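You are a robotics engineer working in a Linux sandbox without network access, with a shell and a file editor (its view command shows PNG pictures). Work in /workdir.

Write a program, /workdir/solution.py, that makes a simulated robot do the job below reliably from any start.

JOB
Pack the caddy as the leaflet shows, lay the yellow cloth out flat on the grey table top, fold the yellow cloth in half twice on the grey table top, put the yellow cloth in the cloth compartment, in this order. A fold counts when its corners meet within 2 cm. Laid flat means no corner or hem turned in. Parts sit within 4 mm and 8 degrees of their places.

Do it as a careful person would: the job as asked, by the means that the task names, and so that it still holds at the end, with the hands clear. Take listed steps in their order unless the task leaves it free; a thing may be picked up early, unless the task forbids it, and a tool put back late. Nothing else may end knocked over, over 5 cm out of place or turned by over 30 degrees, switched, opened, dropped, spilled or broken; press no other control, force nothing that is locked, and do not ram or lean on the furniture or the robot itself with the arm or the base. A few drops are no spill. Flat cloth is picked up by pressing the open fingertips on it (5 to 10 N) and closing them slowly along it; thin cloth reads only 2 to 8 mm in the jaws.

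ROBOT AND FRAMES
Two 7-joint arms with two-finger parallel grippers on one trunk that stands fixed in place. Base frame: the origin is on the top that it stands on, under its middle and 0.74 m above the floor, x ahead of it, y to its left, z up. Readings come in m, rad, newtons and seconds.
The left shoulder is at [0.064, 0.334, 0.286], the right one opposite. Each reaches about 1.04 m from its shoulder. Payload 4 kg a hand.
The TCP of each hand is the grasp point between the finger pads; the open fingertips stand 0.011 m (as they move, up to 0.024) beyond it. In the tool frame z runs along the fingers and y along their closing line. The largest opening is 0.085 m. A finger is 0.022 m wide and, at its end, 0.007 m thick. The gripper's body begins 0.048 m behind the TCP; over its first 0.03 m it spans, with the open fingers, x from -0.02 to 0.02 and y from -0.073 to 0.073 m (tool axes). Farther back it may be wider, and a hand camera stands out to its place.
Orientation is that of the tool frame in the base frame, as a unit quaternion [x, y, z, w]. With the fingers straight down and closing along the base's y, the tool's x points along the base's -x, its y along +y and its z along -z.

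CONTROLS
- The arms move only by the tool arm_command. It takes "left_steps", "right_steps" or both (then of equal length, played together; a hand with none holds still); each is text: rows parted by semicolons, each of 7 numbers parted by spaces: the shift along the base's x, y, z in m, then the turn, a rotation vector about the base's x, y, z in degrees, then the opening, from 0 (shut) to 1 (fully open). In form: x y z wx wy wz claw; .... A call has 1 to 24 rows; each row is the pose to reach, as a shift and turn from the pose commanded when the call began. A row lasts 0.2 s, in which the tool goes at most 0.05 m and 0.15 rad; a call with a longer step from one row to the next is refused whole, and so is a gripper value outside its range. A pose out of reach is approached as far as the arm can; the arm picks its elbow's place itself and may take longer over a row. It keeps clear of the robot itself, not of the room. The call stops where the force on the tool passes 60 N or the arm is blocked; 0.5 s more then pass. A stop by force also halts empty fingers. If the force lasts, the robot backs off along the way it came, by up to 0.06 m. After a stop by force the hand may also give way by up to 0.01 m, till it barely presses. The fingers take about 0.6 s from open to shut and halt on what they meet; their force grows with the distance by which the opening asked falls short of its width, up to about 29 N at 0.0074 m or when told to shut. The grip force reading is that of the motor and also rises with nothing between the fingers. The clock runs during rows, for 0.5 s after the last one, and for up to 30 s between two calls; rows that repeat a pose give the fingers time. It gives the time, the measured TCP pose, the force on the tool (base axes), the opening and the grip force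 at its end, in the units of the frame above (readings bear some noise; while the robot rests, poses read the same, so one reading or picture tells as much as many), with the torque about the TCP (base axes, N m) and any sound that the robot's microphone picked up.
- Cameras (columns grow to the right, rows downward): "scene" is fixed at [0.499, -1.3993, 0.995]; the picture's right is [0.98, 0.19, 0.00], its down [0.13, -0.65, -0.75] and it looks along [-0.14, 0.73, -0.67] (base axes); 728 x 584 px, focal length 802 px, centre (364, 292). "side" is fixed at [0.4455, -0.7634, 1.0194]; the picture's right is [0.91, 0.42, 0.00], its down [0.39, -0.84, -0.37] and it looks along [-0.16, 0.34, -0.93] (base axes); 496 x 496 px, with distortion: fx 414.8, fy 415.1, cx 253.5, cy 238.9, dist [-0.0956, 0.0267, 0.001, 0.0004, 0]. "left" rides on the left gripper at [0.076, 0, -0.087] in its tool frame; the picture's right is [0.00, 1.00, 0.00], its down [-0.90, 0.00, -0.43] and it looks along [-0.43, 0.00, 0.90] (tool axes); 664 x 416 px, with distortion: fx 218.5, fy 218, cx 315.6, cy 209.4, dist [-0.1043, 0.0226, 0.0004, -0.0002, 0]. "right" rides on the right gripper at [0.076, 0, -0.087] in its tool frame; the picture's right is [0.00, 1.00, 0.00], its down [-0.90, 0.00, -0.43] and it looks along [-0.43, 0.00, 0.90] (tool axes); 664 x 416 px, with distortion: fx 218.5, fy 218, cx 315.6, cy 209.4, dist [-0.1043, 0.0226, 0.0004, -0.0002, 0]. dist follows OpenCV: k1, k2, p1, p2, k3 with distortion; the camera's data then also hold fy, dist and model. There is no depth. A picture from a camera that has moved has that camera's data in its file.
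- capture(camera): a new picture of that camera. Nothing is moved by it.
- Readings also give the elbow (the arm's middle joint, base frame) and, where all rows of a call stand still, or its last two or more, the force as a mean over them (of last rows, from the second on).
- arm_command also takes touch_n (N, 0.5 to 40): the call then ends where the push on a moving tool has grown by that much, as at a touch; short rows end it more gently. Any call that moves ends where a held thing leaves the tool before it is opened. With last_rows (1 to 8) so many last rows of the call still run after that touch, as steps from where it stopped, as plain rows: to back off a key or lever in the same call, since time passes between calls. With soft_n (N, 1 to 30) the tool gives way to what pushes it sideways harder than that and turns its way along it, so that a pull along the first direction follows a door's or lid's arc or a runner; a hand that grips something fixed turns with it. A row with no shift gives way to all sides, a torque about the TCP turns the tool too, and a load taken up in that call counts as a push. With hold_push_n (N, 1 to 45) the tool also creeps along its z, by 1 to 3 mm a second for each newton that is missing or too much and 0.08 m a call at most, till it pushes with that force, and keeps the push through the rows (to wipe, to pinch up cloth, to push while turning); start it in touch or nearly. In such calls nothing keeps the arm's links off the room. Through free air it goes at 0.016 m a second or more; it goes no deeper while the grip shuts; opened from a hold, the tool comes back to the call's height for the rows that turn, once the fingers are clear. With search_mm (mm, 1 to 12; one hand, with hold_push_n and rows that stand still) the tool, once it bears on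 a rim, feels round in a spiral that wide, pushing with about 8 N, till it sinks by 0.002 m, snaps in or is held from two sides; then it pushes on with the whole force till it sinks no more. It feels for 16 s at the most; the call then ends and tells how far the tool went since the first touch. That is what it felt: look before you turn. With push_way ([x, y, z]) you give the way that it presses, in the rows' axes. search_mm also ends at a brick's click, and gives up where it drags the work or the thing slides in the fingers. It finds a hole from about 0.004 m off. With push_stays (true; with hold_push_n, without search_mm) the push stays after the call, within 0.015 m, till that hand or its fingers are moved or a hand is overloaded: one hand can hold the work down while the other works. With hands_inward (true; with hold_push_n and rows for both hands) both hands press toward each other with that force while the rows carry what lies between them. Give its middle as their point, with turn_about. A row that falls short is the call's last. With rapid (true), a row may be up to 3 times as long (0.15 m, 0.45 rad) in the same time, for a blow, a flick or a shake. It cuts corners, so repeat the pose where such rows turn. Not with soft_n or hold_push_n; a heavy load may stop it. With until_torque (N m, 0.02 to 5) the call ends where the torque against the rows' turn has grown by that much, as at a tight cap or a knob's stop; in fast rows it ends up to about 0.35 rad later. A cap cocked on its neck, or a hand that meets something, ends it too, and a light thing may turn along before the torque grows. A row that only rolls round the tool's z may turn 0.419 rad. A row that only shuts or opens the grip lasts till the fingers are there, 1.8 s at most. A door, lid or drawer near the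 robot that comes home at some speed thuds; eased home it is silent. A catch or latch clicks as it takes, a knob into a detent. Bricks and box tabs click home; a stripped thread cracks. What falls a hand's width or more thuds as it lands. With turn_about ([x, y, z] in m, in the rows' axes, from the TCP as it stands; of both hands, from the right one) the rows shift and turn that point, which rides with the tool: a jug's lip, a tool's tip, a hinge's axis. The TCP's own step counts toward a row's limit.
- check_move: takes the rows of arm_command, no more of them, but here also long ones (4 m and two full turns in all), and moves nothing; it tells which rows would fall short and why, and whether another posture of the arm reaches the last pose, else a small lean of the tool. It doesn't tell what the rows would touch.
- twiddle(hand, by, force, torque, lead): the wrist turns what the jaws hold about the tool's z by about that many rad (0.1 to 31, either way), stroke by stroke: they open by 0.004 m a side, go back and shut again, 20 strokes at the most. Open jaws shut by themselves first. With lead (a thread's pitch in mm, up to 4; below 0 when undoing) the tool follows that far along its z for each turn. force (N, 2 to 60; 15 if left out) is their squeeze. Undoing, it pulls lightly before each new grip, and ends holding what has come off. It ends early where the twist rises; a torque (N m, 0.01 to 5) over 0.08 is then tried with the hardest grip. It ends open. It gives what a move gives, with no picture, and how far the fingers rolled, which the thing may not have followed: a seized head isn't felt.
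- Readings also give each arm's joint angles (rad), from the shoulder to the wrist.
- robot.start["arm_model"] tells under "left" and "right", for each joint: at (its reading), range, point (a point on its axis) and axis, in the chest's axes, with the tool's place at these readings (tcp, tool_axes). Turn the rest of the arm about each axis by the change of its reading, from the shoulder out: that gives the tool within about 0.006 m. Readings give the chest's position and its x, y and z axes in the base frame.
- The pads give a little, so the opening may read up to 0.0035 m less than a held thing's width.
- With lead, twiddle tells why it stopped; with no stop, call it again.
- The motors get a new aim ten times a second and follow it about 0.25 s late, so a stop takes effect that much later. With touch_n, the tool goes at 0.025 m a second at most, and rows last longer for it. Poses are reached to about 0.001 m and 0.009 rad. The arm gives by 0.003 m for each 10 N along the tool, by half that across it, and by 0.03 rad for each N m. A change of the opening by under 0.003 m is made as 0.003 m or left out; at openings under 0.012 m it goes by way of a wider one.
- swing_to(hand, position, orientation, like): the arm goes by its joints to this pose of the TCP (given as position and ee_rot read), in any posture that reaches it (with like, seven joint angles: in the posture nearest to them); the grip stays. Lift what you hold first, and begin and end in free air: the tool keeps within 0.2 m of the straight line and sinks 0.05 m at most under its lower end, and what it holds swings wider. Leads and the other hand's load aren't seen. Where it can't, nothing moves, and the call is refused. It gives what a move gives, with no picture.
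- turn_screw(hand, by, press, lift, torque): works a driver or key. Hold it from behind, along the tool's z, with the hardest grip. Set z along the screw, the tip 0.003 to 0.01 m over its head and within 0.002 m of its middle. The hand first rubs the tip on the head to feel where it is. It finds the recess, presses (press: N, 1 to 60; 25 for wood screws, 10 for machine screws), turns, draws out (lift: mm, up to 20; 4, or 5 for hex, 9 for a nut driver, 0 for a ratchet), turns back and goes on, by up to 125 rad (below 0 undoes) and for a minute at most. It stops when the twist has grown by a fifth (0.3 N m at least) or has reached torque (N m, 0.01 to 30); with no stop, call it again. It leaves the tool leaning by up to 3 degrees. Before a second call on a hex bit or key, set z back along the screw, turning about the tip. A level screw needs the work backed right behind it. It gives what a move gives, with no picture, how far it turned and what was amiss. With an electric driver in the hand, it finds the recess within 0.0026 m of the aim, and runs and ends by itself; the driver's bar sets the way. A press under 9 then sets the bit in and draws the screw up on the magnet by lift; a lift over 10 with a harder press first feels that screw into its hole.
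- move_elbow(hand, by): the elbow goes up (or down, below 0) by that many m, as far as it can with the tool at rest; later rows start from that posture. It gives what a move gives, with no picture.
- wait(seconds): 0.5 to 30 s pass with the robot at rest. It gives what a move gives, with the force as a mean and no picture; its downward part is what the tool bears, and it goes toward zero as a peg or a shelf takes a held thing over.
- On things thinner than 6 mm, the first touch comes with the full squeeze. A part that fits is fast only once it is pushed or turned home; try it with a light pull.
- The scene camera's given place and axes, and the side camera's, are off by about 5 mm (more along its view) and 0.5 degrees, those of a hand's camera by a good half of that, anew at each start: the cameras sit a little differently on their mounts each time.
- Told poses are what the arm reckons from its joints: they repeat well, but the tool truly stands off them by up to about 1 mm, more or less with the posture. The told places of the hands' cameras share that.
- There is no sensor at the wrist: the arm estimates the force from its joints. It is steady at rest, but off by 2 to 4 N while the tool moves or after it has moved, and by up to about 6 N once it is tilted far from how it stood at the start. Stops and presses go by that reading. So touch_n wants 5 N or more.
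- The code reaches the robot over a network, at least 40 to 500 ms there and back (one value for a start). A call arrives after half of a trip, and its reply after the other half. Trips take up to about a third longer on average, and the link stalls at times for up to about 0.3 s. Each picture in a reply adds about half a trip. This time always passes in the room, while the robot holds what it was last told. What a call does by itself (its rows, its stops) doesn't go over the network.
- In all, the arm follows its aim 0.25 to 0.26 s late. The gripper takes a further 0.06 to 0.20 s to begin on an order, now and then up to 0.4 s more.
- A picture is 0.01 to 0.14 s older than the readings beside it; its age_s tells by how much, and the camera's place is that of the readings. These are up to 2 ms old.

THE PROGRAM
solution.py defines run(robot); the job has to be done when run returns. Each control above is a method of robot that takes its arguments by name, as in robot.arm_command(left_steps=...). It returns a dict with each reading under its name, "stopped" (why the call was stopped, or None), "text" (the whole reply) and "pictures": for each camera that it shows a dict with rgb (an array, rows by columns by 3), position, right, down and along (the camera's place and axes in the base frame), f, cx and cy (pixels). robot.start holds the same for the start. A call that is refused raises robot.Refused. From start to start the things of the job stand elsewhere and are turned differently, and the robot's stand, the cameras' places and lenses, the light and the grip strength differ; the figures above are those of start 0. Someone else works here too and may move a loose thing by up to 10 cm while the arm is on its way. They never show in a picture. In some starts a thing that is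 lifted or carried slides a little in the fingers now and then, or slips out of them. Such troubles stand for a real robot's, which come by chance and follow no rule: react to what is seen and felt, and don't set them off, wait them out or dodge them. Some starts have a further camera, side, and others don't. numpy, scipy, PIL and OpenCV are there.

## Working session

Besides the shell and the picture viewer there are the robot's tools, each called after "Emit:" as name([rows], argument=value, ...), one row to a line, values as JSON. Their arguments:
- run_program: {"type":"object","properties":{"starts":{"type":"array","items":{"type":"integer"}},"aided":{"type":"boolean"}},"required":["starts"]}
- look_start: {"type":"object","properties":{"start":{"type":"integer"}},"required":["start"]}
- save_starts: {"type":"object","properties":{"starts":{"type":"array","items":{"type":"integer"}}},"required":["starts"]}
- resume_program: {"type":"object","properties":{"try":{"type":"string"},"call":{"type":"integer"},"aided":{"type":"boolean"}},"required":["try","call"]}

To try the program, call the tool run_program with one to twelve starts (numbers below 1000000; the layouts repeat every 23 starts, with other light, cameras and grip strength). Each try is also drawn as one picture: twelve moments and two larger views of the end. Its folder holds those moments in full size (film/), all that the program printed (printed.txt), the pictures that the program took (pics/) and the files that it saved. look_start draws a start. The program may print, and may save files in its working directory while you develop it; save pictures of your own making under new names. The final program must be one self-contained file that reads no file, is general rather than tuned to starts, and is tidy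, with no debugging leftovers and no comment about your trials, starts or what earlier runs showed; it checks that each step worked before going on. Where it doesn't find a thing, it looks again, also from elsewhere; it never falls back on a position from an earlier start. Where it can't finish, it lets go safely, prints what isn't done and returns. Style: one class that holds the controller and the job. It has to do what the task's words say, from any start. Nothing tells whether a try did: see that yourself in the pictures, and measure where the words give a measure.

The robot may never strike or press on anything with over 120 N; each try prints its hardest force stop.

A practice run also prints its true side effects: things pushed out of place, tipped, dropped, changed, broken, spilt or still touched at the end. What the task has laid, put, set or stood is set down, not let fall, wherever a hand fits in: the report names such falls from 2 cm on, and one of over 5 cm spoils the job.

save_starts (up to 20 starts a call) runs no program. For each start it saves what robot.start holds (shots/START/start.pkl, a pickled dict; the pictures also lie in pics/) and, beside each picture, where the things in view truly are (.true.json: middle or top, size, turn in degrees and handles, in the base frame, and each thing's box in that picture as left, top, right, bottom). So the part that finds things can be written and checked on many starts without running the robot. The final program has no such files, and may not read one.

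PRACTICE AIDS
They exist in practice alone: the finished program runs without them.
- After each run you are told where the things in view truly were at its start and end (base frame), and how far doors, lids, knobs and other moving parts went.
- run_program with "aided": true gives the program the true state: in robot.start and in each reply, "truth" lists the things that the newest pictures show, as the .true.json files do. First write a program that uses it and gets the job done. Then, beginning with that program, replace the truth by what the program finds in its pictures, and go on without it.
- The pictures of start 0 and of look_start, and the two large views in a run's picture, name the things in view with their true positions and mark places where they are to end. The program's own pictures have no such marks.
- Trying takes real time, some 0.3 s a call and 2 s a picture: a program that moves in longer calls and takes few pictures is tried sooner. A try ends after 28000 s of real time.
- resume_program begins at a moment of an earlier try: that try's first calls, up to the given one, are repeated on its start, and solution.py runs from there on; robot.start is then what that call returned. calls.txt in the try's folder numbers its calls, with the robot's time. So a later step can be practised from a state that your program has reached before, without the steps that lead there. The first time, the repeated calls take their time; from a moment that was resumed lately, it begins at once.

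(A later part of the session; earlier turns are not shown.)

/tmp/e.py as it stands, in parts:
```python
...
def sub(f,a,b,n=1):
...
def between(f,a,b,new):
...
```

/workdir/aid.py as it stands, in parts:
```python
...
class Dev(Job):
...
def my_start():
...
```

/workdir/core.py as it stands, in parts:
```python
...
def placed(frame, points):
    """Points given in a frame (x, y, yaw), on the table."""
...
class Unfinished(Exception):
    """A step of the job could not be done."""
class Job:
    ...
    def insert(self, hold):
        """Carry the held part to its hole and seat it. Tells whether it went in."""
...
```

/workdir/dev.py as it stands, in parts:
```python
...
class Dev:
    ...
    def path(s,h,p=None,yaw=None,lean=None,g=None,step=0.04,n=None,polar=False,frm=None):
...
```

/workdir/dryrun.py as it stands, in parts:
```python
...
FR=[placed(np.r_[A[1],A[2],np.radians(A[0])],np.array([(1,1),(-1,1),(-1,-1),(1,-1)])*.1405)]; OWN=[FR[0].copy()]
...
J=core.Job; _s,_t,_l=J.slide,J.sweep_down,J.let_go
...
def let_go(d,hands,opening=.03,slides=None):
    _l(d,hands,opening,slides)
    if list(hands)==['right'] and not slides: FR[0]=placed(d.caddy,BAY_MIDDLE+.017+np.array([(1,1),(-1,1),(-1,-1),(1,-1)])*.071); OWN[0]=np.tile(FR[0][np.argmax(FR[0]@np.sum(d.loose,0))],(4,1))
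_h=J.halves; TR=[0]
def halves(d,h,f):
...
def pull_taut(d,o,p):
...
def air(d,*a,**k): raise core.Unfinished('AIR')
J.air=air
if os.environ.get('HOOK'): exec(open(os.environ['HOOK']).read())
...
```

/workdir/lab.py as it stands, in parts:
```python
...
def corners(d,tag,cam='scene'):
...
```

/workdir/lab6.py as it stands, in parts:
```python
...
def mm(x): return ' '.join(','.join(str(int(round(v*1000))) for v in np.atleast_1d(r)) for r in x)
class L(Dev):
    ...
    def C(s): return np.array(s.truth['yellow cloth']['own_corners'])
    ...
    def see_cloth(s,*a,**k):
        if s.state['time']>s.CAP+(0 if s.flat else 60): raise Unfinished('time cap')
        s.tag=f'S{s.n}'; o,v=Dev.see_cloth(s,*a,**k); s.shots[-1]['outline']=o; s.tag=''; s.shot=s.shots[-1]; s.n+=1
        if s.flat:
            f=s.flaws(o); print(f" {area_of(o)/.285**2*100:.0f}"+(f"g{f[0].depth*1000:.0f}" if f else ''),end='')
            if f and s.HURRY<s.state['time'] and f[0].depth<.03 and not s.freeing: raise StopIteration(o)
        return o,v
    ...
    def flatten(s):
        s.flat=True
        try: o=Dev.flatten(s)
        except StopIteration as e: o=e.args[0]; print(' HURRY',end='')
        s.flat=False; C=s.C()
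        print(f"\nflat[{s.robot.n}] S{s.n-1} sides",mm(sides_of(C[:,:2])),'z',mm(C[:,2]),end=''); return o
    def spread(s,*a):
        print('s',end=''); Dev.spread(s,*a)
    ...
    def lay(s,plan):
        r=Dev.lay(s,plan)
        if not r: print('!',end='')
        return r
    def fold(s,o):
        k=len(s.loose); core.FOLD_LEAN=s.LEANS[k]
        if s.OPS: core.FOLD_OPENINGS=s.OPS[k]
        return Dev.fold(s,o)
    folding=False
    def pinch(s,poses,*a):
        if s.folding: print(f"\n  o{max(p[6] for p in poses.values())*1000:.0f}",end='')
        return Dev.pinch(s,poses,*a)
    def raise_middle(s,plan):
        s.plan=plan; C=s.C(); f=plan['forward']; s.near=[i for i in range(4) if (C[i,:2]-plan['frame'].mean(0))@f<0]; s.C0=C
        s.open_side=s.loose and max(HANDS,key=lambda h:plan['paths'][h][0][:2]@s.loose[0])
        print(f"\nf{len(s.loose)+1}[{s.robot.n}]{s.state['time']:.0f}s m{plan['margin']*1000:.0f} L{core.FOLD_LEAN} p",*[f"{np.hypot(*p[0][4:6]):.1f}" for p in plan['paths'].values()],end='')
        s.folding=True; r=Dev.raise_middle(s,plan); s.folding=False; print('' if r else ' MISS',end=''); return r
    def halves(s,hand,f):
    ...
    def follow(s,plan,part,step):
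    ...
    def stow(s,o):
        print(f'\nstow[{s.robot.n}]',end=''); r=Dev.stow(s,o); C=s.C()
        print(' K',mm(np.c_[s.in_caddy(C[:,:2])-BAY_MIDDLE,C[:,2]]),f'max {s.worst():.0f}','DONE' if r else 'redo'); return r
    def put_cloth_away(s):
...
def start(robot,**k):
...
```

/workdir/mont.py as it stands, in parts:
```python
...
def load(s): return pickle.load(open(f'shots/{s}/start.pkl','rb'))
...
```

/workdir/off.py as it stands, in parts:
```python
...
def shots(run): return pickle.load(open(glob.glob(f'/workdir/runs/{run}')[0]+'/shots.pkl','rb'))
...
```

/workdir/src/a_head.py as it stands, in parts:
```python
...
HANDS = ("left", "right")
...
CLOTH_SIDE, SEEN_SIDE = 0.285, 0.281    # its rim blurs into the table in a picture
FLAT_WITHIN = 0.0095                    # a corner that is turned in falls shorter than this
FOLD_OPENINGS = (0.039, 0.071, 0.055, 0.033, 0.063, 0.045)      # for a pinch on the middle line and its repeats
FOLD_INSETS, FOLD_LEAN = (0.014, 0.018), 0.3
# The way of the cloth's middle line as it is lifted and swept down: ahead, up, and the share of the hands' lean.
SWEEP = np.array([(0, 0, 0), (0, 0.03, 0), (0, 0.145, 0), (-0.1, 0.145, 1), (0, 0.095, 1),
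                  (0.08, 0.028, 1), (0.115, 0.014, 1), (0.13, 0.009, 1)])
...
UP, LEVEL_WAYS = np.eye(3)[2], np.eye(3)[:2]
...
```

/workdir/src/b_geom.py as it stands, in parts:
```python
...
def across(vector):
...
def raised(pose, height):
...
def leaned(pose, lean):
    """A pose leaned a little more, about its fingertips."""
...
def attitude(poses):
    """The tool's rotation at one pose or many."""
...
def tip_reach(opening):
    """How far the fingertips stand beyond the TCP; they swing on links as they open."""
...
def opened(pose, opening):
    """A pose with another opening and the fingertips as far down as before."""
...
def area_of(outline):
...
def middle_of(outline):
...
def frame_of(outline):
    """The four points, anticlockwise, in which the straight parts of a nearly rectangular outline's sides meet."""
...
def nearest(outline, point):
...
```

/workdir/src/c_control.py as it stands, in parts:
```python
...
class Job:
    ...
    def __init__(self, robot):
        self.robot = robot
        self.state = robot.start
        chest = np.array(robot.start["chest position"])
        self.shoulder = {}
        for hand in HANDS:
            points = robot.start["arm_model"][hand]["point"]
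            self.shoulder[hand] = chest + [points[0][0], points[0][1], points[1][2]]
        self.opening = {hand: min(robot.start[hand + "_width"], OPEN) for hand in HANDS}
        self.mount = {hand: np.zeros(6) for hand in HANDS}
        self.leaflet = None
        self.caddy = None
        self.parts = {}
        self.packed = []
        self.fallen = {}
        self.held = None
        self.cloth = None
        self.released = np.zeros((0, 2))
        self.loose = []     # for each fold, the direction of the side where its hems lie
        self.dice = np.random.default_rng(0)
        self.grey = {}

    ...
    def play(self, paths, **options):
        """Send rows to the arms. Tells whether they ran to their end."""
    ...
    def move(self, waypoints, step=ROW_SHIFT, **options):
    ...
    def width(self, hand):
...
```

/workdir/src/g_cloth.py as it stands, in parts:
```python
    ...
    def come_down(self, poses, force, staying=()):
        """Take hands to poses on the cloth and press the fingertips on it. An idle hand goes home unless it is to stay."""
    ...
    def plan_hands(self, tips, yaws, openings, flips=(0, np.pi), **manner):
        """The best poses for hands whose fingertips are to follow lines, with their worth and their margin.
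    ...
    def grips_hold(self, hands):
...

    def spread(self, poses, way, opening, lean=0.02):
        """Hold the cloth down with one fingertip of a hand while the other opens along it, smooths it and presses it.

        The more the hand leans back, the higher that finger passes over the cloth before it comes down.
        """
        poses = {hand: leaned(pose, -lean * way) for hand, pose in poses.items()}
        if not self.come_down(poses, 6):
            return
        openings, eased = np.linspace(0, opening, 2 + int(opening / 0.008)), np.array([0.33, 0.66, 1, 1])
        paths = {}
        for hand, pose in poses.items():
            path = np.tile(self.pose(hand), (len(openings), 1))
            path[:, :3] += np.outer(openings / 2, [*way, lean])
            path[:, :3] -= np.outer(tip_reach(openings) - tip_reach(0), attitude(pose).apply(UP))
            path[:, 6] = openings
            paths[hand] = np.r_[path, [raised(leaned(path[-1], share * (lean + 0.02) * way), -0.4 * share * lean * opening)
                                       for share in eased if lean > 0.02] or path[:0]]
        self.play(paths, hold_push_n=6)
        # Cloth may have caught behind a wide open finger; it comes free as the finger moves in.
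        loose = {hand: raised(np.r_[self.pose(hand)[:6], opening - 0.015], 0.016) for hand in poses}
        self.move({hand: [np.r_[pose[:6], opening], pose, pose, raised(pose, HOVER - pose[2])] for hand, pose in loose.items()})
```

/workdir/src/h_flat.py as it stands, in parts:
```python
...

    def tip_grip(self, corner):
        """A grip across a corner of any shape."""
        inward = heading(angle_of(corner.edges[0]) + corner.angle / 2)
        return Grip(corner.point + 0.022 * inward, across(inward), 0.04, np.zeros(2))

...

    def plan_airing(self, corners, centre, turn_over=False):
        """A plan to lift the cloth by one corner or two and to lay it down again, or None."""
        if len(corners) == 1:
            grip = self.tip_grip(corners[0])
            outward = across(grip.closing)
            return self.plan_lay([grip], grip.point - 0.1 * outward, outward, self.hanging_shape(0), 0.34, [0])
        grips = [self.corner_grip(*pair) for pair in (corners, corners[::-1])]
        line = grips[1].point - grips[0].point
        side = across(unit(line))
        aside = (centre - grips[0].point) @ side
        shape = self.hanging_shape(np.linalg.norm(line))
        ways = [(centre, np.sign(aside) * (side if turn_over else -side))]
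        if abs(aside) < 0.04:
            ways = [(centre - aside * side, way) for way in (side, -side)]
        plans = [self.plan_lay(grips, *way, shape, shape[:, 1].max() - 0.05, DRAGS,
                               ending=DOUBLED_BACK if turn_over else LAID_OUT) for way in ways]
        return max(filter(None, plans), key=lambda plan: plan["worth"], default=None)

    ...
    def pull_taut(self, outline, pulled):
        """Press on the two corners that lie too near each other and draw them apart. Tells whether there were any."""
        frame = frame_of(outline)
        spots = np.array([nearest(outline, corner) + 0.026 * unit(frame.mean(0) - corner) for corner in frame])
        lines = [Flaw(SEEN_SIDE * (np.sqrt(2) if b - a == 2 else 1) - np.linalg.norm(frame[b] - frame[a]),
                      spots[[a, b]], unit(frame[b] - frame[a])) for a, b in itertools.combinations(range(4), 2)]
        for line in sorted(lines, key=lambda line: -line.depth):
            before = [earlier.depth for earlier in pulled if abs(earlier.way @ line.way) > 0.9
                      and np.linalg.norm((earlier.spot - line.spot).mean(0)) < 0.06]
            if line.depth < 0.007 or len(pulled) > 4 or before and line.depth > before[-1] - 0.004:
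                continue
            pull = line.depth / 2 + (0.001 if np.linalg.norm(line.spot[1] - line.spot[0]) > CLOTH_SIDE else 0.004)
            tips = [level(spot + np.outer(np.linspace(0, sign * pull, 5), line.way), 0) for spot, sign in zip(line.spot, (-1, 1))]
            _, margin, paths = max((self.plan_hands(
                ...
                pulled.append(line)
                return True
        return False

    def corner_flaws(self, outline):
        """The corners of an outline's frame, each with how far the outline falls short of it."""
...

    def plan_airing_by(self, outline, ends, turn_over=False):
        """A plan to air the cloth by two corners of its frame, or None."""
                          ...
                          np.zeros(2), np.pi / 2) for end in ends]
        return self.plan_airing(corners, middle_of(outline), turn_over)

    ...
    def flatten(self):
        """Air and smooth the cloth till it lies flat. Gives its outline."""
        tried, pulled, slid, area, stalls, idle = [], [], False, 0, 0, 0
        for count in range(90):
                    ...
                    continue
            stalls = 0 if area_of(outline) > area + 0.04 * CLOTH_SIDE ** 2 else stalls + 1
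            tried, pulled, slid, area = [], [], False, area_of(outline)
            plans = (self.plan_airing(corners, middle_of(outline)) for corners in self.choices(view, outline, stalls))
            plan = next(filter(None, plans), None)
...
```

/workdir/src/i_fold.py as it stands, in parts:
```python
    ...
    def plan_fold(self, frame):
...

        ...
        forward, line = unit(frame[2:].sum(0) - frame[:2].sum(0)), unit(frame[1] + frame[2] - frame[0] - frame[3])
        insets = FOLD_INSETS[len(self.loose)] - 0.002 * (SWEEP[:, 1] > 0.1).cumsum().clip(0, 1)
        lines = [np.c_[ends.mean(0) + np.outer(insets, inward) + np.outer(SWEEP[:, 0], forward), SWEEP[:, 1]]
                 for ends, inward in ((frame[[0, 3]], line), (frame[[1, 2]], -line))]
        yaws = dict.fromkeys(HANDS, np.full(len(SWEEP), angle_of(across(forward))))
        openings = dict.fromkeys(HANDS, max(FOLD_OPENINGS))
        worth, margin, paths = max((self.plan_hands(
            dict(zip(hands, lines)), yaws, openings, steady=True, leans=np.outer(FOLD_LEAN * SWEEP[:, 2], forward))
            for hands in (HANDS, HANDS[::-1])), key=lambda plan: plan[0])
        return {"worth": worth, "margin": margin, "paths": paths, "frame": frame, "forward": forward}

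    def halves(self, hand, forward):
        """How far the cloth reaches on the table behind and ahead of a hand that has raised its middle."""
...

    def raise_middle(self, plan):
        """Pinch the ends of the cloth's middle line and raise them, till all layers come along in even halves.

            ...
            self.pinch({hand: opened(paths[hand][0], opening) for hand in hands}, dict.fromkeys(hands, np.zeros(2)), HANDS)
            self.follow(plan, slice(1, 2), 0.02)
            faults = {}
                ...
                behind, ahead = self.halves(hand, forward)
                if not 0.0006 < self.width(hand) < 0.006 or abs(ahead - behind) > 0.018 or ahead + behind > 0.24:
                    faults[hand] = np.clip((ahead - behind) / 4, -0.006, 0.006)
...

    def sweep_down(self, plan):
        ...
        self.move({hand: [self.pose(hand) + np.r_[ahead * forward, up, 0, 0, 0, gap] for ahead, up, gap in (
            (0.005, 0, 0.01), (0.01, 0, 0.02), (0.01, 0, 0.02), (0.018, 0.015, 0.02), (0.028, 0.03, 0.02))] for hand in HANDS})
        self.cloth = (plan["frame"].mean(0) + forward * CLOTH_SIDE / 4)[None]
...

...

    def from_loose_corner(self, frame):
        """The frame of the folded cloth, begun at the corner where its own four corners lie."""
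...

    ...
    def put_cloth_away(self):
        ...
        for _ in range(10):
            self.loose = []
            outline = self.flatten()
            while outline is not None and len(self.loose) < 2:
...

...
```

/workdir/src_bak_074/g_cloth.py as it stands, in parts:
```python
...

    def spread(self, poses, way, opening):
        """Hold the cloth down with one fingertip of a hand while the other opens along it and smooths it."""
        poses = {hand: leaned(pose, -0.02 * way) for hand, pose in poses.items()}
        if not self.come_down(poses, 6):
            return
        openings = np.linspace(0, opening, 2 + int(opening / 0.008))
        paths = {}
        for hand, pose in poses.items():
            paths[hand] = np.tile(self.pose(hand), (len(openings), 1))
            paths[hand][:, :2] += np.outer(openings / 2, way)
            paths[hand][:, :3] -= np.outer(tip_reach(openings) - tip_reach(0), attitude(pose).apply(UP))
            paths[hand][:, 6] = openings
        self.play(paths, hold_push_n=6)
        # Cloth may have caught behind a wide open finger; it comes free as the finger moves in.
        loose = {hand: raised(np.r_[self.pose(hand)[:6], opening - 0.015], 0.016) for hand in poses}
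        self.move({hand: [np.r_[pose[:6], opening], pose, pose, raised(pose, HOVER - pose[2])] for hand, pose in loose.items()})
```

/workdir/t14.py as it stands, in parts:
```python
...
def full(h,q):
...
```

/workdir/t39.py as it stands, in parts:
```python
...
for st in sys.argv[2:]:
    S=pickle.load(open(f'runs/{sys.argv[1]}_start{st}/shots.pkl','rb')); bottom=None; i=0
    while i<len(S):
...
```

```bash
cd /workdir; grep -n -i "hem" src_bak_075/a_head.py; sed -n '/def plan_fold/,/def hems_of/p' src_bak_075/i_fold.py | head -70; python3 pv.py 2>&1 | tail -3; cat pv.py | head -30
```

```text
47:# A pinch on a hem: how far in the inner finger stands, the opening, how far the fingers stand in from the
48:# cloth's side, the roll that lowers the outer finger, and the lean that raises it when it smooths the hem.
49:Hem = collections.namedtuple("Hem", "flap opening inset roll lean")
90:FOLDS = (Hem(0.035, 0.045, 0.013, 0.04, 0.07), Hem(0.035, 0.045, 0.021, 0.085, 0.1))
91:ARC = ((0.03, 0.22), (0.2, 0.6), (0.5, 0.85), (0.8, 0.63), (0.96, 0.3))     # a hem's way over: along and up
    def plan_fold(self, frame, hem):
        """A plan to carry the first two corners of a frame over to the other two.

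        Its poses are the pinch, the arc, and the beginning, middle and end of the stroke that smooths the hem.
        """
        forward, line = unit(frame[2:].sum(0) - frame[:2].sum(0)), unit(frame[1] - frame[0])
        flap, opening, behind = hem.flap, hem.opening, 0.026
        stroke = behind + flap - 0.005
        lines = []
        for corner, target, inward in ((frame[0], frame[3], line), (frame[1], frame[2], -line)):
            start = corner + flap * forward + hem.inset * inward
            end = target - (flap + 0.002) * forward + (hem.inset - 0.002) * inward
            arc = [[*(start + (end - start) * share), height * (CLOTH_SIDE / 2 - flap)] for share, height in ARC]
            smoothing = end - 0.004 * inward + np.outer(np.linspace(0, stroke / 2, 3) - behind, forward)
            lines.append(np.array([[*(start - forward * opening / 2), 0], *arc,
                                   [*end, 0.009 + 0.004 * len(self.loose)], *level(smoothing, 0)]))
        yaws = dict.fromkeys(HANDS, np.full(len(lines[0]), angle_of(across(forward))))
        openings = dict.fromkeys(HANDS, [opening, *[0] * (len(ARC) + 2), stroke / 2, stroke])
        leans = -np.outer([hem.roll, *[0] * (len(ARC) + 1), *[hem.lean] * 3], forward)
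        worth, margin, paths = max((self.plan_hands(dict(zip(hands, lines)), yaws, openings, steady=True, leans=leans)
                                    for hands in (HANDS, HANDS[::-1])), key=lambda plan: plan[0])
        return {"worth": worth, "margin": margin, "paths": paths, "frame": frame, "forward": forward, "lean": hem.lean}

    def left_lying(self, hands, spots):
        """The share of spots on the table on which the cameras of hands still see cloth."""
        yellow = seen = 0
        for hand in hands:
            view = self.look(hand)
            yellow = yellow + self.sample(view, self.evidence(view, "yellow"), level(spots, 0.002))
            seen = seen + self.sample(view, view["free"], level(spots, 0.002))
        return np.sum((yellow > 0.5 * seen) & (seen > 0.9)) / max(np.sum(seen > 0.9), 1)

    def raise_hem(self, plan):
        """Pinch a hem at its two corners and raise it a little. Lays it back unless all its layers came along.

        The outer fingers stand on the table and push the hem up against the inner ones, which stay on the cloth.
        """
        forward, frame, paths = plan["forward"], plan["frame"], plan["paths"]
        slides = dict.fromkeys(HANDS, forward * paths["left"][0][6] / 2)
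        if self.pinch({hand: path[0] for hand, path in paths.items()}, slides):
            self.follow(plan, slice(1, 3), 0.02)
            band = np.linspace(frame[0], frame[1], 40) + np.linspace(0.003, 0.04, 12)[:, None, None] * forward
            if self.grips_hold(HANDS) and self.left_lying(HANDS, band) < 0.06:
                return True
            self.move({hand: [path[1], raised(path[1], 0.004 - ARC[0][1] * 0.11)] for hand, path in paths.items()}, 0.02)
        self.let_go(HANDS, 0.045, dict.fromkeys(HANDS, -0.0225 * forward))
        return False

    def turn_over(self, plan):
        """Carry a raised hem over to the far hem and smooth it down there. Tells whether the grips held."""
        forward, paths = plan["forward"], plan["paths"]
        held = self.follow(plan, slice(3, -3), 0.02) and self.grips_hold(HANDS)
        self.move({hand: [self.pose(hand) + np.r_[forward * gap / 2, 0, 0, 0, 0, gap] for gap in (0.012, 0.024, 0.024)]
                   for hand in HANDS})
        self.cloth = (plan["frame"].mean(0) + forward * CLOTH_SIDE / 4)[None]
        if held:
            self.spread({hand: leaned(path[-3], plan["lean"] * forward) for hand, path in paths.items()},
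                        forward, paths["left"][-1][6], plan["lean"])
        return held

    def hems_of(self, frame):
    runs=sys.argv[1].split(','); rx=sys.argv[2]; cams=sys.argv[3].split(','); size=int(sys.argv[4]); cols=int(sys.argv[5]); span=float(sys.argv[6]) if len(sys.argv)>6 else .2
         ~~~~~~~~^^^
IndexError: list index out of range
"""pv.py run[,run] tagregex cam(s) size cols [span]: crops round the cloth"""
import sys,re,pickle,glob,cv2,numpy as np
runs=sys.argv[1].split(','); rx=sys.argv[2]; cams=sys.argv[3].split(','); size=int(sys.argv[4]); cols=int(sys.argv[5]); span=float(sys.argv[6]) if len(sys.argv)>6 else .2
T=[]
for r in runs:
  for dd in sorted(glob.glob('runs/'+r.replace('/','_start')+('' if '/' in r else '_*'))):
    for s in pickle.load(open(dd+'/shots.pkl','rb')):
        if s['cam'] not in cams or not re.fullmatch(rx,s['tag']): continue
        p=s['pic']; c=[t for t in s['truth'] or [] if t['name']=='yellow cloth']
        if not c: continue
        P=np.array(c[0]['centre'])-p['position']; z=P@p['along']; u=p['cx']+p['f']*(P@p['right'])/z; v=p['cy']+p['f']*(P@p['down'])/z
        h=min(p['f']*span/z,210); M=np.array([[2*h/size,0,u-h],[0,2*h/size,v-h]])
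        im=cv2.warpAffine(np.ascontiguousarray(p['rgb']),M,(size,size),flags=cv2.INTER_CUBIC|cv2.WARP_INVERSE_MAP)
        cv2.putText(im,dd[5:].replace('_start','/')+' '+s['tag'],(3,12),0,.42,(255,0,0),1); T.append(im)
while len(T)%cols: T.append(T[0]*0)
cv2.imwrite('v/a.png',np.vstack([np.hstack(T[i:i+cols]) for i in range(0,len(T),cols)])[...,::-1])
```

```bash
cd /workdir; cat > t40.py <<'EOF'
"""t40.py run size cols start:shot,shot ... : crop round the fingers"""
import sys,pickle,cv2,numpy as np
size,cols=int(sys.argv[2]),int(sys.argv[3]); T=[]
for a in sys.argv[4:]:
    st,ks=a.split(':'); S=pickle.load(open(f'runs/{sys.argv[1]}_start{st}/shots.pkl','rb'))
    for k in ks.split(','):
        s=S[int(k)]; im=np.ascontiguousarray(s['pic']['rgb']); im=cv2.resize(im[100:400,110:530],(size,size*300//420),interpolation=cv2.INTER_CUBIC)
        cv2.putText(im,f"{st}/{k} {s['cam']} {s['tag']}",(3,12),0,.45,(255,0,0),1); T.append(im)
while len(T)%cols: T.append(T[0]*0)
cv2.imwrite('v/a.png',np.vstack([np.hstack(T[i:i+cols]) for i in range(0,len(T),cols)])[...,::-1])
EOF
python3 t40.py 079 420 4 69:31,32,33,34 63:39,40,41,42 67:28,29,31,32
```

```text
(no output)
```

View /workdir/v/a.png

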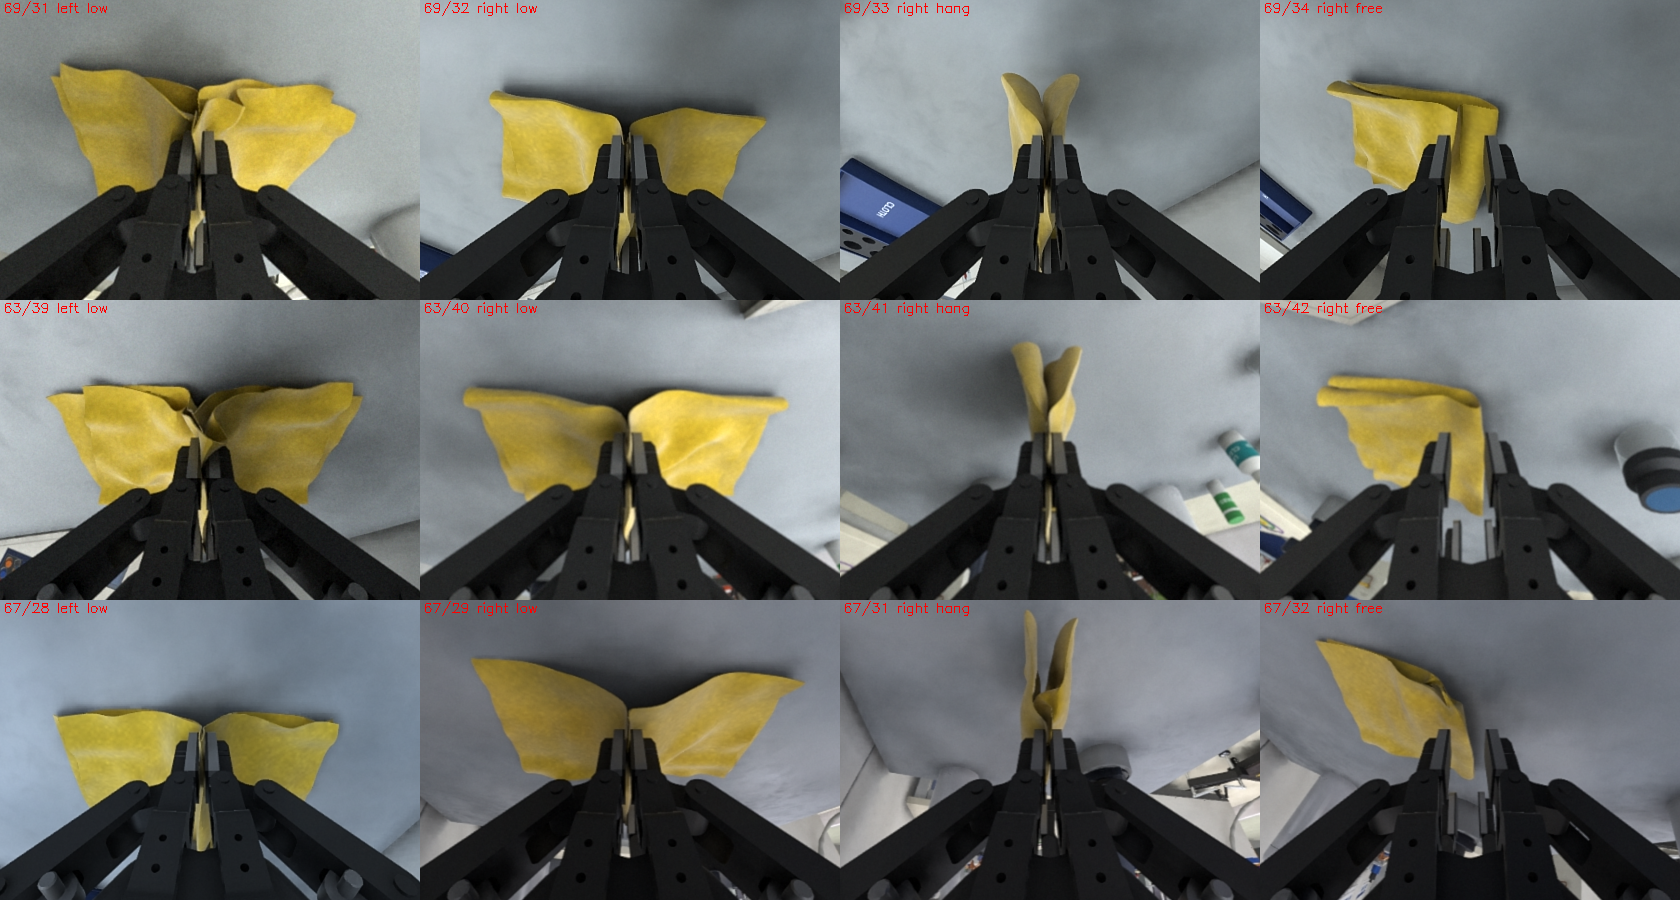

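```bash
cd /workdir; python3 t30.py 7 250 079/64:S12 079/65:S12 079/73:S10,S24 079/63:S9,S11,S16,S18 079/66:S8,S10,S11,S17,S18,S19 079/67:S14,S16,S17 079/68:S13,S17,S23 079/70:S6; grep -n "limit\|60" runs/079_start64/log.txt | grep -i "stop\|limit" | cut -c1-330
```

```text
228:[161]  t=381 rt=13 l n=12 p=[0.0859, -0.1491, 0.0235] F=[1.0, 2.4, -0.1] w=0.0519 g=0.0 q=[1.2, 0.9, -0.4, 1.5, 0.1, 1.0, -0.8] ev=0.15 stopped in row 8 (left hand): the force on the tool passed its limit at 60 N (the readings are from 
```

View /workdir/v/a.png

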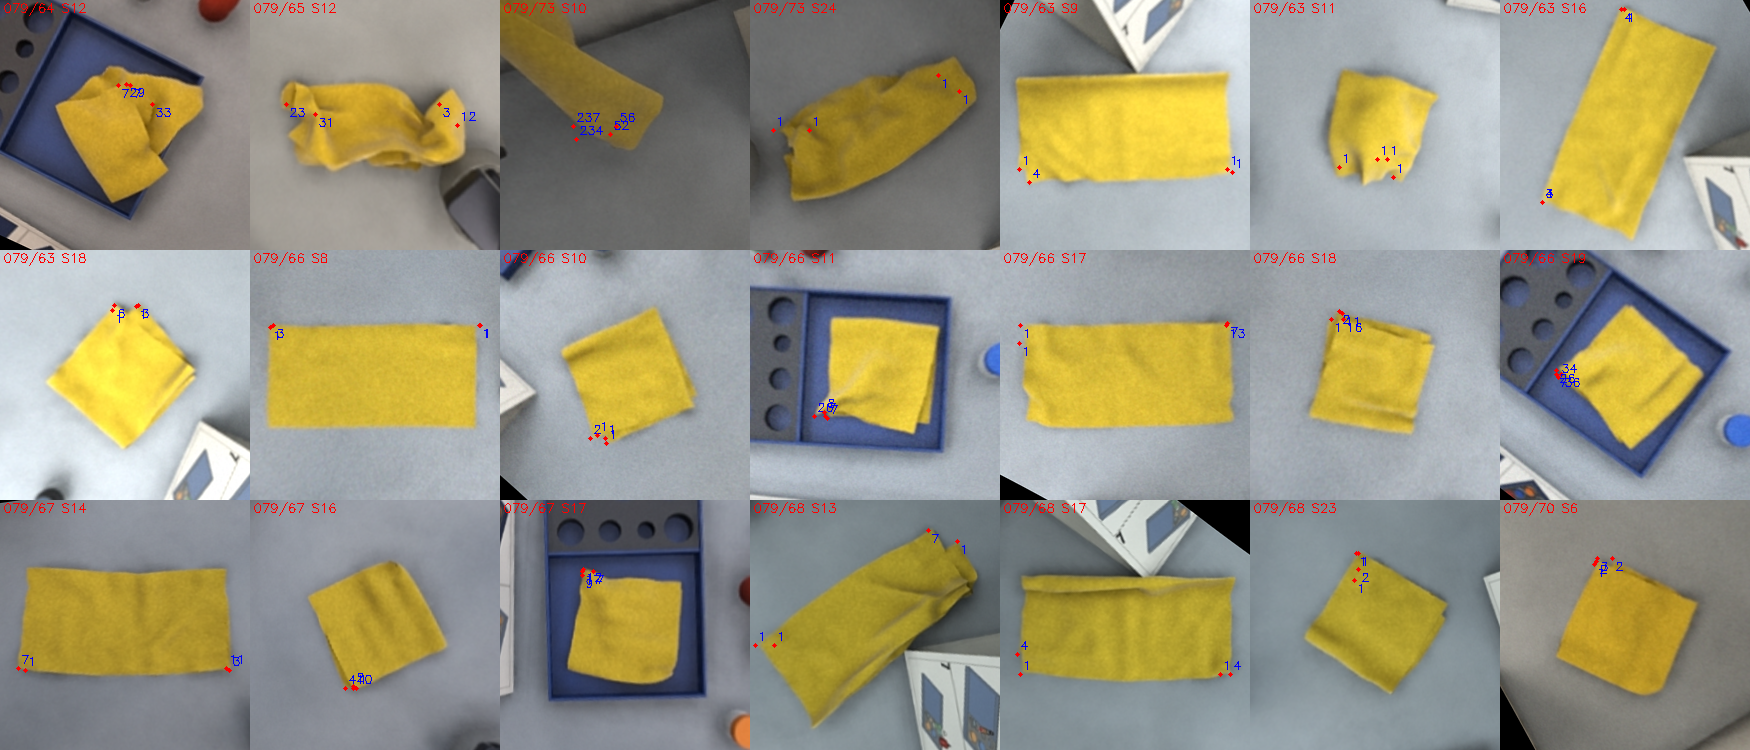

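```bash
cd /workdir; python3 t30.py 7 250 079/71:S2,S3,S10,S11,S12,S14,S17 079/72:S4,S5,S6,S7,S8,S9,S10 079/69:S18,S19,S20,S21 079/62:S17,S19,S21
```

```text
(no output)
```

View /workdir/v/a.png

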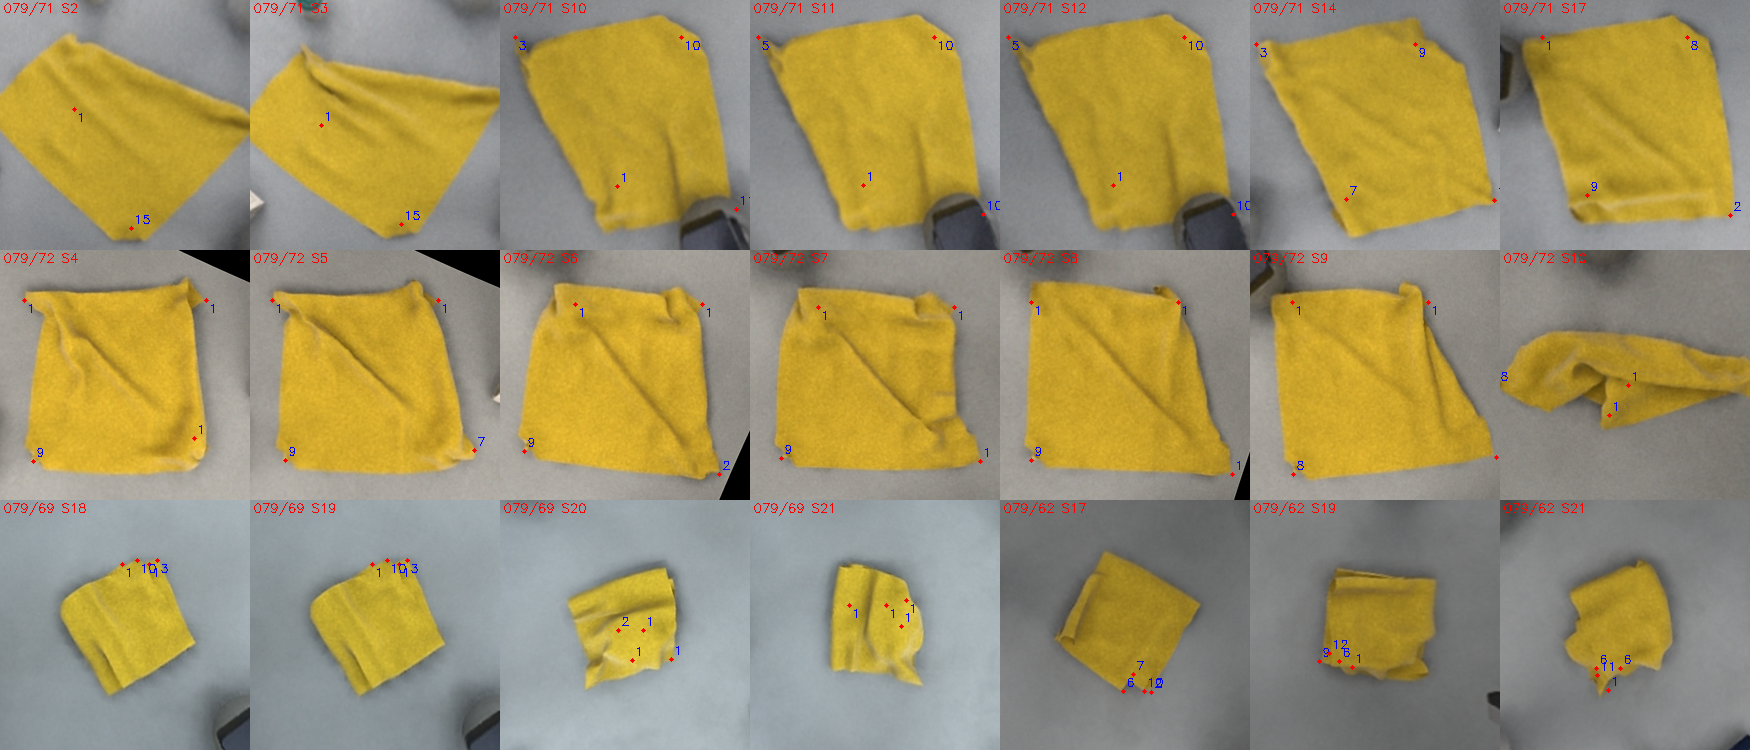

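```bash
cd /workdir; cat > /tmp/ed.py <<'EOF'
exec(open('/tmp/e.py').read())
sub('src/a_head.py','''FOLD_OPENINGS = (0.039, 0.071, 0.055, 0.033, 0.063, 0.045)      # for a pinch on the middle line and its repeats
FOLD_INSETS, FOLD_LEAN = (0.014, 0.018), 0.3''','''FOLD_OPENINGS = (0.039, 0.039, 0.045, 0.033, 0.071)     # for a pinch on the middle line and its repeats
HEM_INSET, CREASE_INSET, FOLD_LEAN = 0.0105, 0.018, 0.3''')
between('src/i_fold.py','        insets = FOLD_INSETS','        yaws = dict.fromkeys(HANDS, np.full(len(SWEEP)','''        inset = (HEM_INSET + (CREASE_INSET if self.loose else HEM_INSET)) / 2
        insets = inset - 0.002 * (SWEEP[:, 1] > 0.1).cumsum().clip(0, 1)
        sides = (frame[[0, 3]].mean(0), line), (frame[[1, 2]].mean(0), -line)
        lines = [np.c_[middle + np.outer(insets, inward) + np.outer(SWEEP[:, 0], forward), SWEEP[:, 1]]
                 for middle, inward in sides]
''')
sub('src/i_fold.py','''dict.fromkeys(HANDS, max(FOLD_OPENINGS))
        worth, margin, paths = max((self.plan_hands(
            dict(zip(hands, lines)), yaws, openings, steady=True, leans=np.outer(FOLD_LEAN * SWEEP[:, 2], forward))
            for hands in (HANDS, HANDS[::-1])), key=lambda plan: plan[0])
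        return {"worth": worth, "margin": margin, "paths": paths, "frame": frame, "forward": forward}
''','''dict.fromkeys(HANDS, max(FOLD_OPENINGS))
        worth, margin, paths, hands = max(((*self.plan_hands(
            dict(zip(hands, lines)), yaws, openings, steady=True, leans=np.outer(FOLD_LEAN * SWEEP[:, 2], forward)), hands)
            for hands in (HANDS, HANDS[::-1])), key=lambda plan: plan[0])
        return {"worth": worth, "margin": margin, "paths": paths, "frame": frame, "forward": forward,
                "sides": dict(zip(hands, sides)), "inset": inset}
''')
between('src/i_fold.py','    def raise_middle','            self.follow(plan, slice(1, 2), 0.02)','''    def pinch_middle(self, plan, hands, opening):
        """Pinch ends of the cloth's middle line.

        Where two hems lie on each other and the jaws read as for one, the pleat is let stand and gathered higher.
        """
        def pinch(some, opening):
            self.pinch({hand: opened(plan["paths"][hand][0], opening) for hand in some}, dict.fromkeys(some, np.zeros(2)), HANDS)

        pinch(hands, opening)
        if not self.loose:
            self.one_layer = min(self.width(hand) for hand in hands) if self.grips_hold(hands) else self.one_layer
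        for hand in hands:
            if self.loose and plan["sides"][hand][1] @ self.loose[0] < 0 and self.width(hand) < self.one_layer + 0.00015:
                self.move({hand: raised(self.pose(hand), 0.003)})
                self.let_go([hand], FOLD_OPENINGS[0])
                pinch([hand], FOLD_OPENINGS[0])

    def raise_middle(self, plan):
        """Pinch the ends of the cloth's middle line and raise them, till all layers come along in even halves.

        A pleat that stays wide in the jaws lets the lower layer slip. Tells whether the hands hold the cloth well.
        """
        forward, paths, hands = plan["forward"], plan["paths"], HANDS
        for hand, (middle, inward) in plan["sides"].items():
            inset = CREASE_INSET if self.loose and inward @ self.loose[0] > 0 else HEM_INSET
            bend = np.clip((nearest(self.cloth, middle) - middle) @ inward, -0.01, 0.01)
            paths[hand][:, :2] += (inset - plan["inset"] + bend) * inward
        for opening in FOLD_OPENINGS:
            self.pinch_middle(plan, hands, opening)
''')
sub('src/i_fold.py',' or abs(ahead - behind) > 0.018 or ahead + behind > 0.24:',' or abs(ahead - behind) > 0.02:')
sub('src/i_fold.py','''            (0.005, 0, 0.01), (0.01, 0, 0.02), (0.01, 0, 0.02), (0.018, 0.015, 0.02), (0.028, 0.03, 0.02))] for hand in HANDS})''',
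'''            (0.005, 0, 0.01), (0.013, 0.002, 0.028), (0.023, 0.005, 0.05), (0.023, 0.005, 0.05), (0.036, 0.016, 0.05),
            (0.05, 0.035, 0.05))] for hand in HANDS})''')
sub('src/i_fold.py','''            self.loose = []
            outline = self.flatten()''','''            self.unfold()
            outline = self.flatten()''')
sub('src/i_fold.py','''    def from_loose_corner''','''    def unfold(self):
        """If the cloth lies folded, air it by the loose corners of its top layer."""
        for _ in range(3 if self.loose else 0):
            outline, _ = self.see_cloth()
            ends = sorted(self.corner_flaws(outline), key=lambda end: -end.spot @ np.sum(self.loose, 0))
            folded = 0.8 < area_of(outline) * 2 ** len(self.loose) / CLOTH_SIDE ** 2 < 1.2
            plan = folded and self.plan_airing_by(outline, ends[:3 - len(self.loose)])
            if not plan:
                break
            self.loose = [self.air(plan)] * len(self.loose)
        self.loose = []

    def from_loose_corner''')
sub('src/c_control.py','        self.dice =','        self.one_layer = 0.002      # what the jaws read on a pleat of one layer\n        self.dice =')
sub('src/h_flat.py','''    def tip_grip(self, corner):
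        """A grip across a corner of any shape."""''','''    def tip_grip(self, corner, opening=0.04):
        """A grip across a corner of any shape. The smaller the opening, the fewer layers it takes."""''')
sub('src/h_flat.py','across(inward), 0.04, np.zeros(2))','across(inward), opening, np.zeros(2))')
sub('src/h_flat.py','def plan_airing(self, corners, centre, turn_over=False):','def plan_airing(self, corners, centre, thin, turn_over=False):')
sub('src/h_flat.py','grip = self.tip_grip(corners[0])','grip = self.tip_grip(corners[0], 0.029 if thin else 0.04)')
sub('src/h_flat.py','return self.plan_airing(corners, middle_of(outline), turn_over)','return self.plan_airing(corners, middle_of(outline), True, turn_over)')
sub('src/h_flat.py','self.plan_airing(corners, middle_of(outline)) for','self.plan_airing(corners, middle_of(outline), stalls > 0) for')
sub('src/h_flat.py','''            stalls = 0 if area_of(outline) > area''','''            elif stalls and self.may_be_pleated(outline, before) and self.pull_taut(outline, pulled):
                before = area_of(outline)
                continue
            stalls = 0 if area_of(outline) > area''')
sub('src/h_flat.py','tried, pulled, slid, area, stalls, idle = [], [], False, 0, 0, 0','tried, pulled, slid, before, area, stalls, idle = [], [], False, 0, 0, 0, 0')
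sub('src/h_flat.py','tried, pulled, slid, area = [], [], False, area_of(outline)','tried, pulled, slid, before, area = [], [], False, 0, area_of(outline)')
sub('src/h_flat.py','''    def corner_flaws''','''    def may_be_pleated(self, outline, before):
        """Whether an outline has four sides, lacks little more than a pleat takes, and has grown from the area before."""
        area = area_of(outline)
        return area > max(0.66 * CLOTH_SIDE ** 2, 1.025 * before, 0.92 * area_of(frame_of(outline)))

    def corner_flaws''')
sub('src/h_flat.py','pull = line.depth / 2 + (','pull = min(line.depth, 0.07) / 2 + (')
# tidy the spread
between('src/g_cloth.py','    def spread(self','        # Cloth may have caught','''    def spread(self, poses, way, opening):
        """Hold the cloth down with one fingertip of a hand while the other opens along it and smooths it."""
        lean = 0.02
        poses = {hand: leaned(pose, -lean * way) for hand, pose in poses.items()}
        if not self.come_down(poses, 6):
            return
        openings = np.linspace(0, opening, 2 + int(opening / 0.008))
        paths = {}
        for hand, pose in poses.items():
            paths[hand] = np.tile(self.pose(hand), (len(openings), 1))
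            paths[hand][:, :3] += np.outer(openings / 2, [*way, lean])
            paths[hand][:, :3] -= np.outer(tip_reach(openings) - tip_reach(0), attitude(pose).apply(UP))
            paths[hand][:, 6] = openings
        self.play(paths, hold_push_n=6)
''')
sub('lab6.py',"        if s.OPS: core.FOLD_OPENINGS=s.OPS[k]\n","")
sub('lab6.py',"    folding=False\n","""    folding=False; WIDE=False
    def pinch_middle(s,plan,hands,op):
        wide=[h for h in hands if h==s.open_side and s.WIDE and op==.039 and not s.wided]
        if not wide: return Dev.pinch_middle(s,plan,hands,op)
        s.wided=True; Dev.pinch_middle(s,plan,[h for h in hands if h not in wide],op); Dev.pinch_middle(s,plan,wide,s.WIDE)
    def unfold(s):
        if s.loose: print('\\nunfold',end='')
        s.flat=s.freeing=True; Dev.unfold(s); s.flat=s.freeing=False; print(';',end='')
""")
sub('lab6.py',"        return Dev.pinch(s,poses,*a)","""        r=Dev.pinch(s,poses,*a)
        if s.folding: print('='+mm([[s.width(h)*10 for h in poses]]),end='')
        return r""")
sub('lab6.py','print(f"\\n  o{max','print(f" o{max')
sub('lab6.py',"s.plan=plan; C=s.C(); f=plan['forward']; s.near","s.wided=False; s.plan=plan; C=s.C(); f=plan['forward']; s.near")
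sub('lab6.py',"if f and s.HURRY<s.state['time'] and f[0].depth<.03","if f and f[0].depth<(.013 if s.state['time']<s.HURRY else .025)")
sub('lab6.py',"print(f'\\nstow[{s.robot.n}]',end=''); r","if s.NOSTOW: return False\n        print(f'\\nstow[{s.robot.n}]',end=''); r")
sub('lab6.py',"t0=0","NOSTOW=False")
EOF
python3 /tmp/ed.py; python3 build.py; cat > solution.py <<'EOF'
import sys; sys.path.insert(0,"/workdir")
import lab6,aid,os
def run(robot):
    k=aid.my_start(); dry='dry' in os.getcwd()
    lab6.start(robot,LOOP=not dry,NOSTOW=not dry,WIDE=k%3==0 and .071,CAP=740,HURRY=380)
EOF
sed -i 's/J.air=air$/J.air=air if not os.environ.get("AIR") else J.air/' dryrun.py
python3 dryrun.py 3 -10 .25 .02 & RETRY=1 python3 dryrun.py 47 -10 .25 .02; wait
```

```text
; 97g1 HURRY
flat[4] S0 sides 281 281 281 281 z 50 50 50 50 >9
f1[12]0s m19 L0.3 p 0.0 0.1 o39=20,20 l w20 h100,100 t-140,141 r w20 h100,100 t-141,140
  hang w20,20 z50,50,50,50 | 0,0,0 0,0,0  | S2 281,140,281,140 1.00 ok >66
f2[38]0s m9 L0.3 p 0.2 0.1 o39=20 o71=20 o39=20 l w20 h100,100 t r* w20 h100,100 t
  hang w20,20 z50,50,50,50 | 0,0,50 0,0,50 0,0,50 0,0,50 max 0  | S4 142,91,138,62 1.00 BAD
stow[69] >30 NOSLIDE >30 NOSLIDE >30 NOSLIDE | S8 142,142,142,142 1.00 ok max 0 K -54,88,50 -54,88,50 -54,88,50 -54,88,50 max 0 DONE
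 end 0s
; 97g1 HURRY
flat[6] S0 sides 281 281 281 281 z 50 50 50 50 >0
f1[16]0s m21 L0.3 p 0.0 0.1 o39=20,20 l w20 h100,130 t-140,141 r w20 h100,100 t-140,141 o39=20 l w20 h100,100 t-146,135
  hang w20,20 z50,50,50,50 | 0,0,0 0,0,0  | S2 281,140,281,140 1.00 ok >66
f2[55]0s m9 L0.3 p 0.2 0.1 o39=20,20 o39=20 l w20 h100,100 t r* w20 h100,130 t o39=20 o39=20 r* w20 h100,100 t
  hang w20,20 z50,50,50,50 | 0,0,50 0,0,50 0,0,50 0,0,50 max 0  | S4 142,85,140,63 1.00 BAD
stow[100] >27 NOSLIDE >27 NOSLIDE >27 NOSLIDE | S8 142,142,142,142 1.00 ok max 0 K 88,88,50 88,88,50 88,88,50 88,88,50 max 0 DONE
 end 0s
```

```bash
cd /workdir; sed -i "s/if list(hands)==\['right'\] and not slides:/if opening==.024:/" dryrun.py; cat > /tmp/h7.py <<'EOF'
import lab6,types
src=open('/workdir/core.py').read(); M={}; exec(src,M); J.air=types.FunctionType(M['Job'].air.__code__,vars(core))
lab6.L.stow=lambda s,o:False
_see=see; N=[0]
def see(d,*a,**k):
    N[0]+=1
    if N[0]==9: FR[0]=placed(np.r_[.22,0,.3],np.array([(.1,.14),(-.12,.14),(-.14,-.14),(.1,-.12)]))
    if N[0]>14: raise core.Unfinished('enough')
    return _see(d)
EOF
(HOOK=/tmp/h7.py timeout 200 python3 dryrun.py 3 -10 .25 .02 | tail -5) & python3 dryrun.py 47 -10 .25 .02 | tail -4; wait; cd /tmp/x_start5; cp /workdir/solution.py .; python3 -c "import runpy; print(runpy.run_path('solution.py')['run'])"
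```

```text
f2[45]0s m9 L0.3 p 0.2 0.1 o39=20,20 o39=20 l w20 h100,100 t r* w20 h100,100 t-140,-140,141,141
  hang w20,20 z50,50,50,50 | 0,0,50 0,0,50 0,0,50 0,0,50 max 0  | S4 141,141,140,141 1.00 ok
stow[72] | S5 142,142,142,142 1.00 ok max 0 K -54,88,50 -54,88,50 -54,88,50 -54,88,50 max 0 DONE
 end 0s
  hang w20,20 z50,50,50,50 | 0,0,0 0,0,0  | S2 281,140,281,140 1.00 ok >66
f2[38]0s m9 L0.3 p 0.2 0.1 o39=20 o71=20 o39=20 l w20 h100,100 t r* w20 h100,100 t-140,-140,141,141
  hang w20,20 z50,50,50,50 | 0,0,50 0,0,50 0,0,50 0,0,50 max 0  | S4 140,141,140,140 1.00 ok
unfold 24a 24a 24a; 76A 76A 76P 76A 76P 76ANot done: lay out, fold and stow the cloth (enough).
 end 0s
<function run at 0x7fb59639c400>
```

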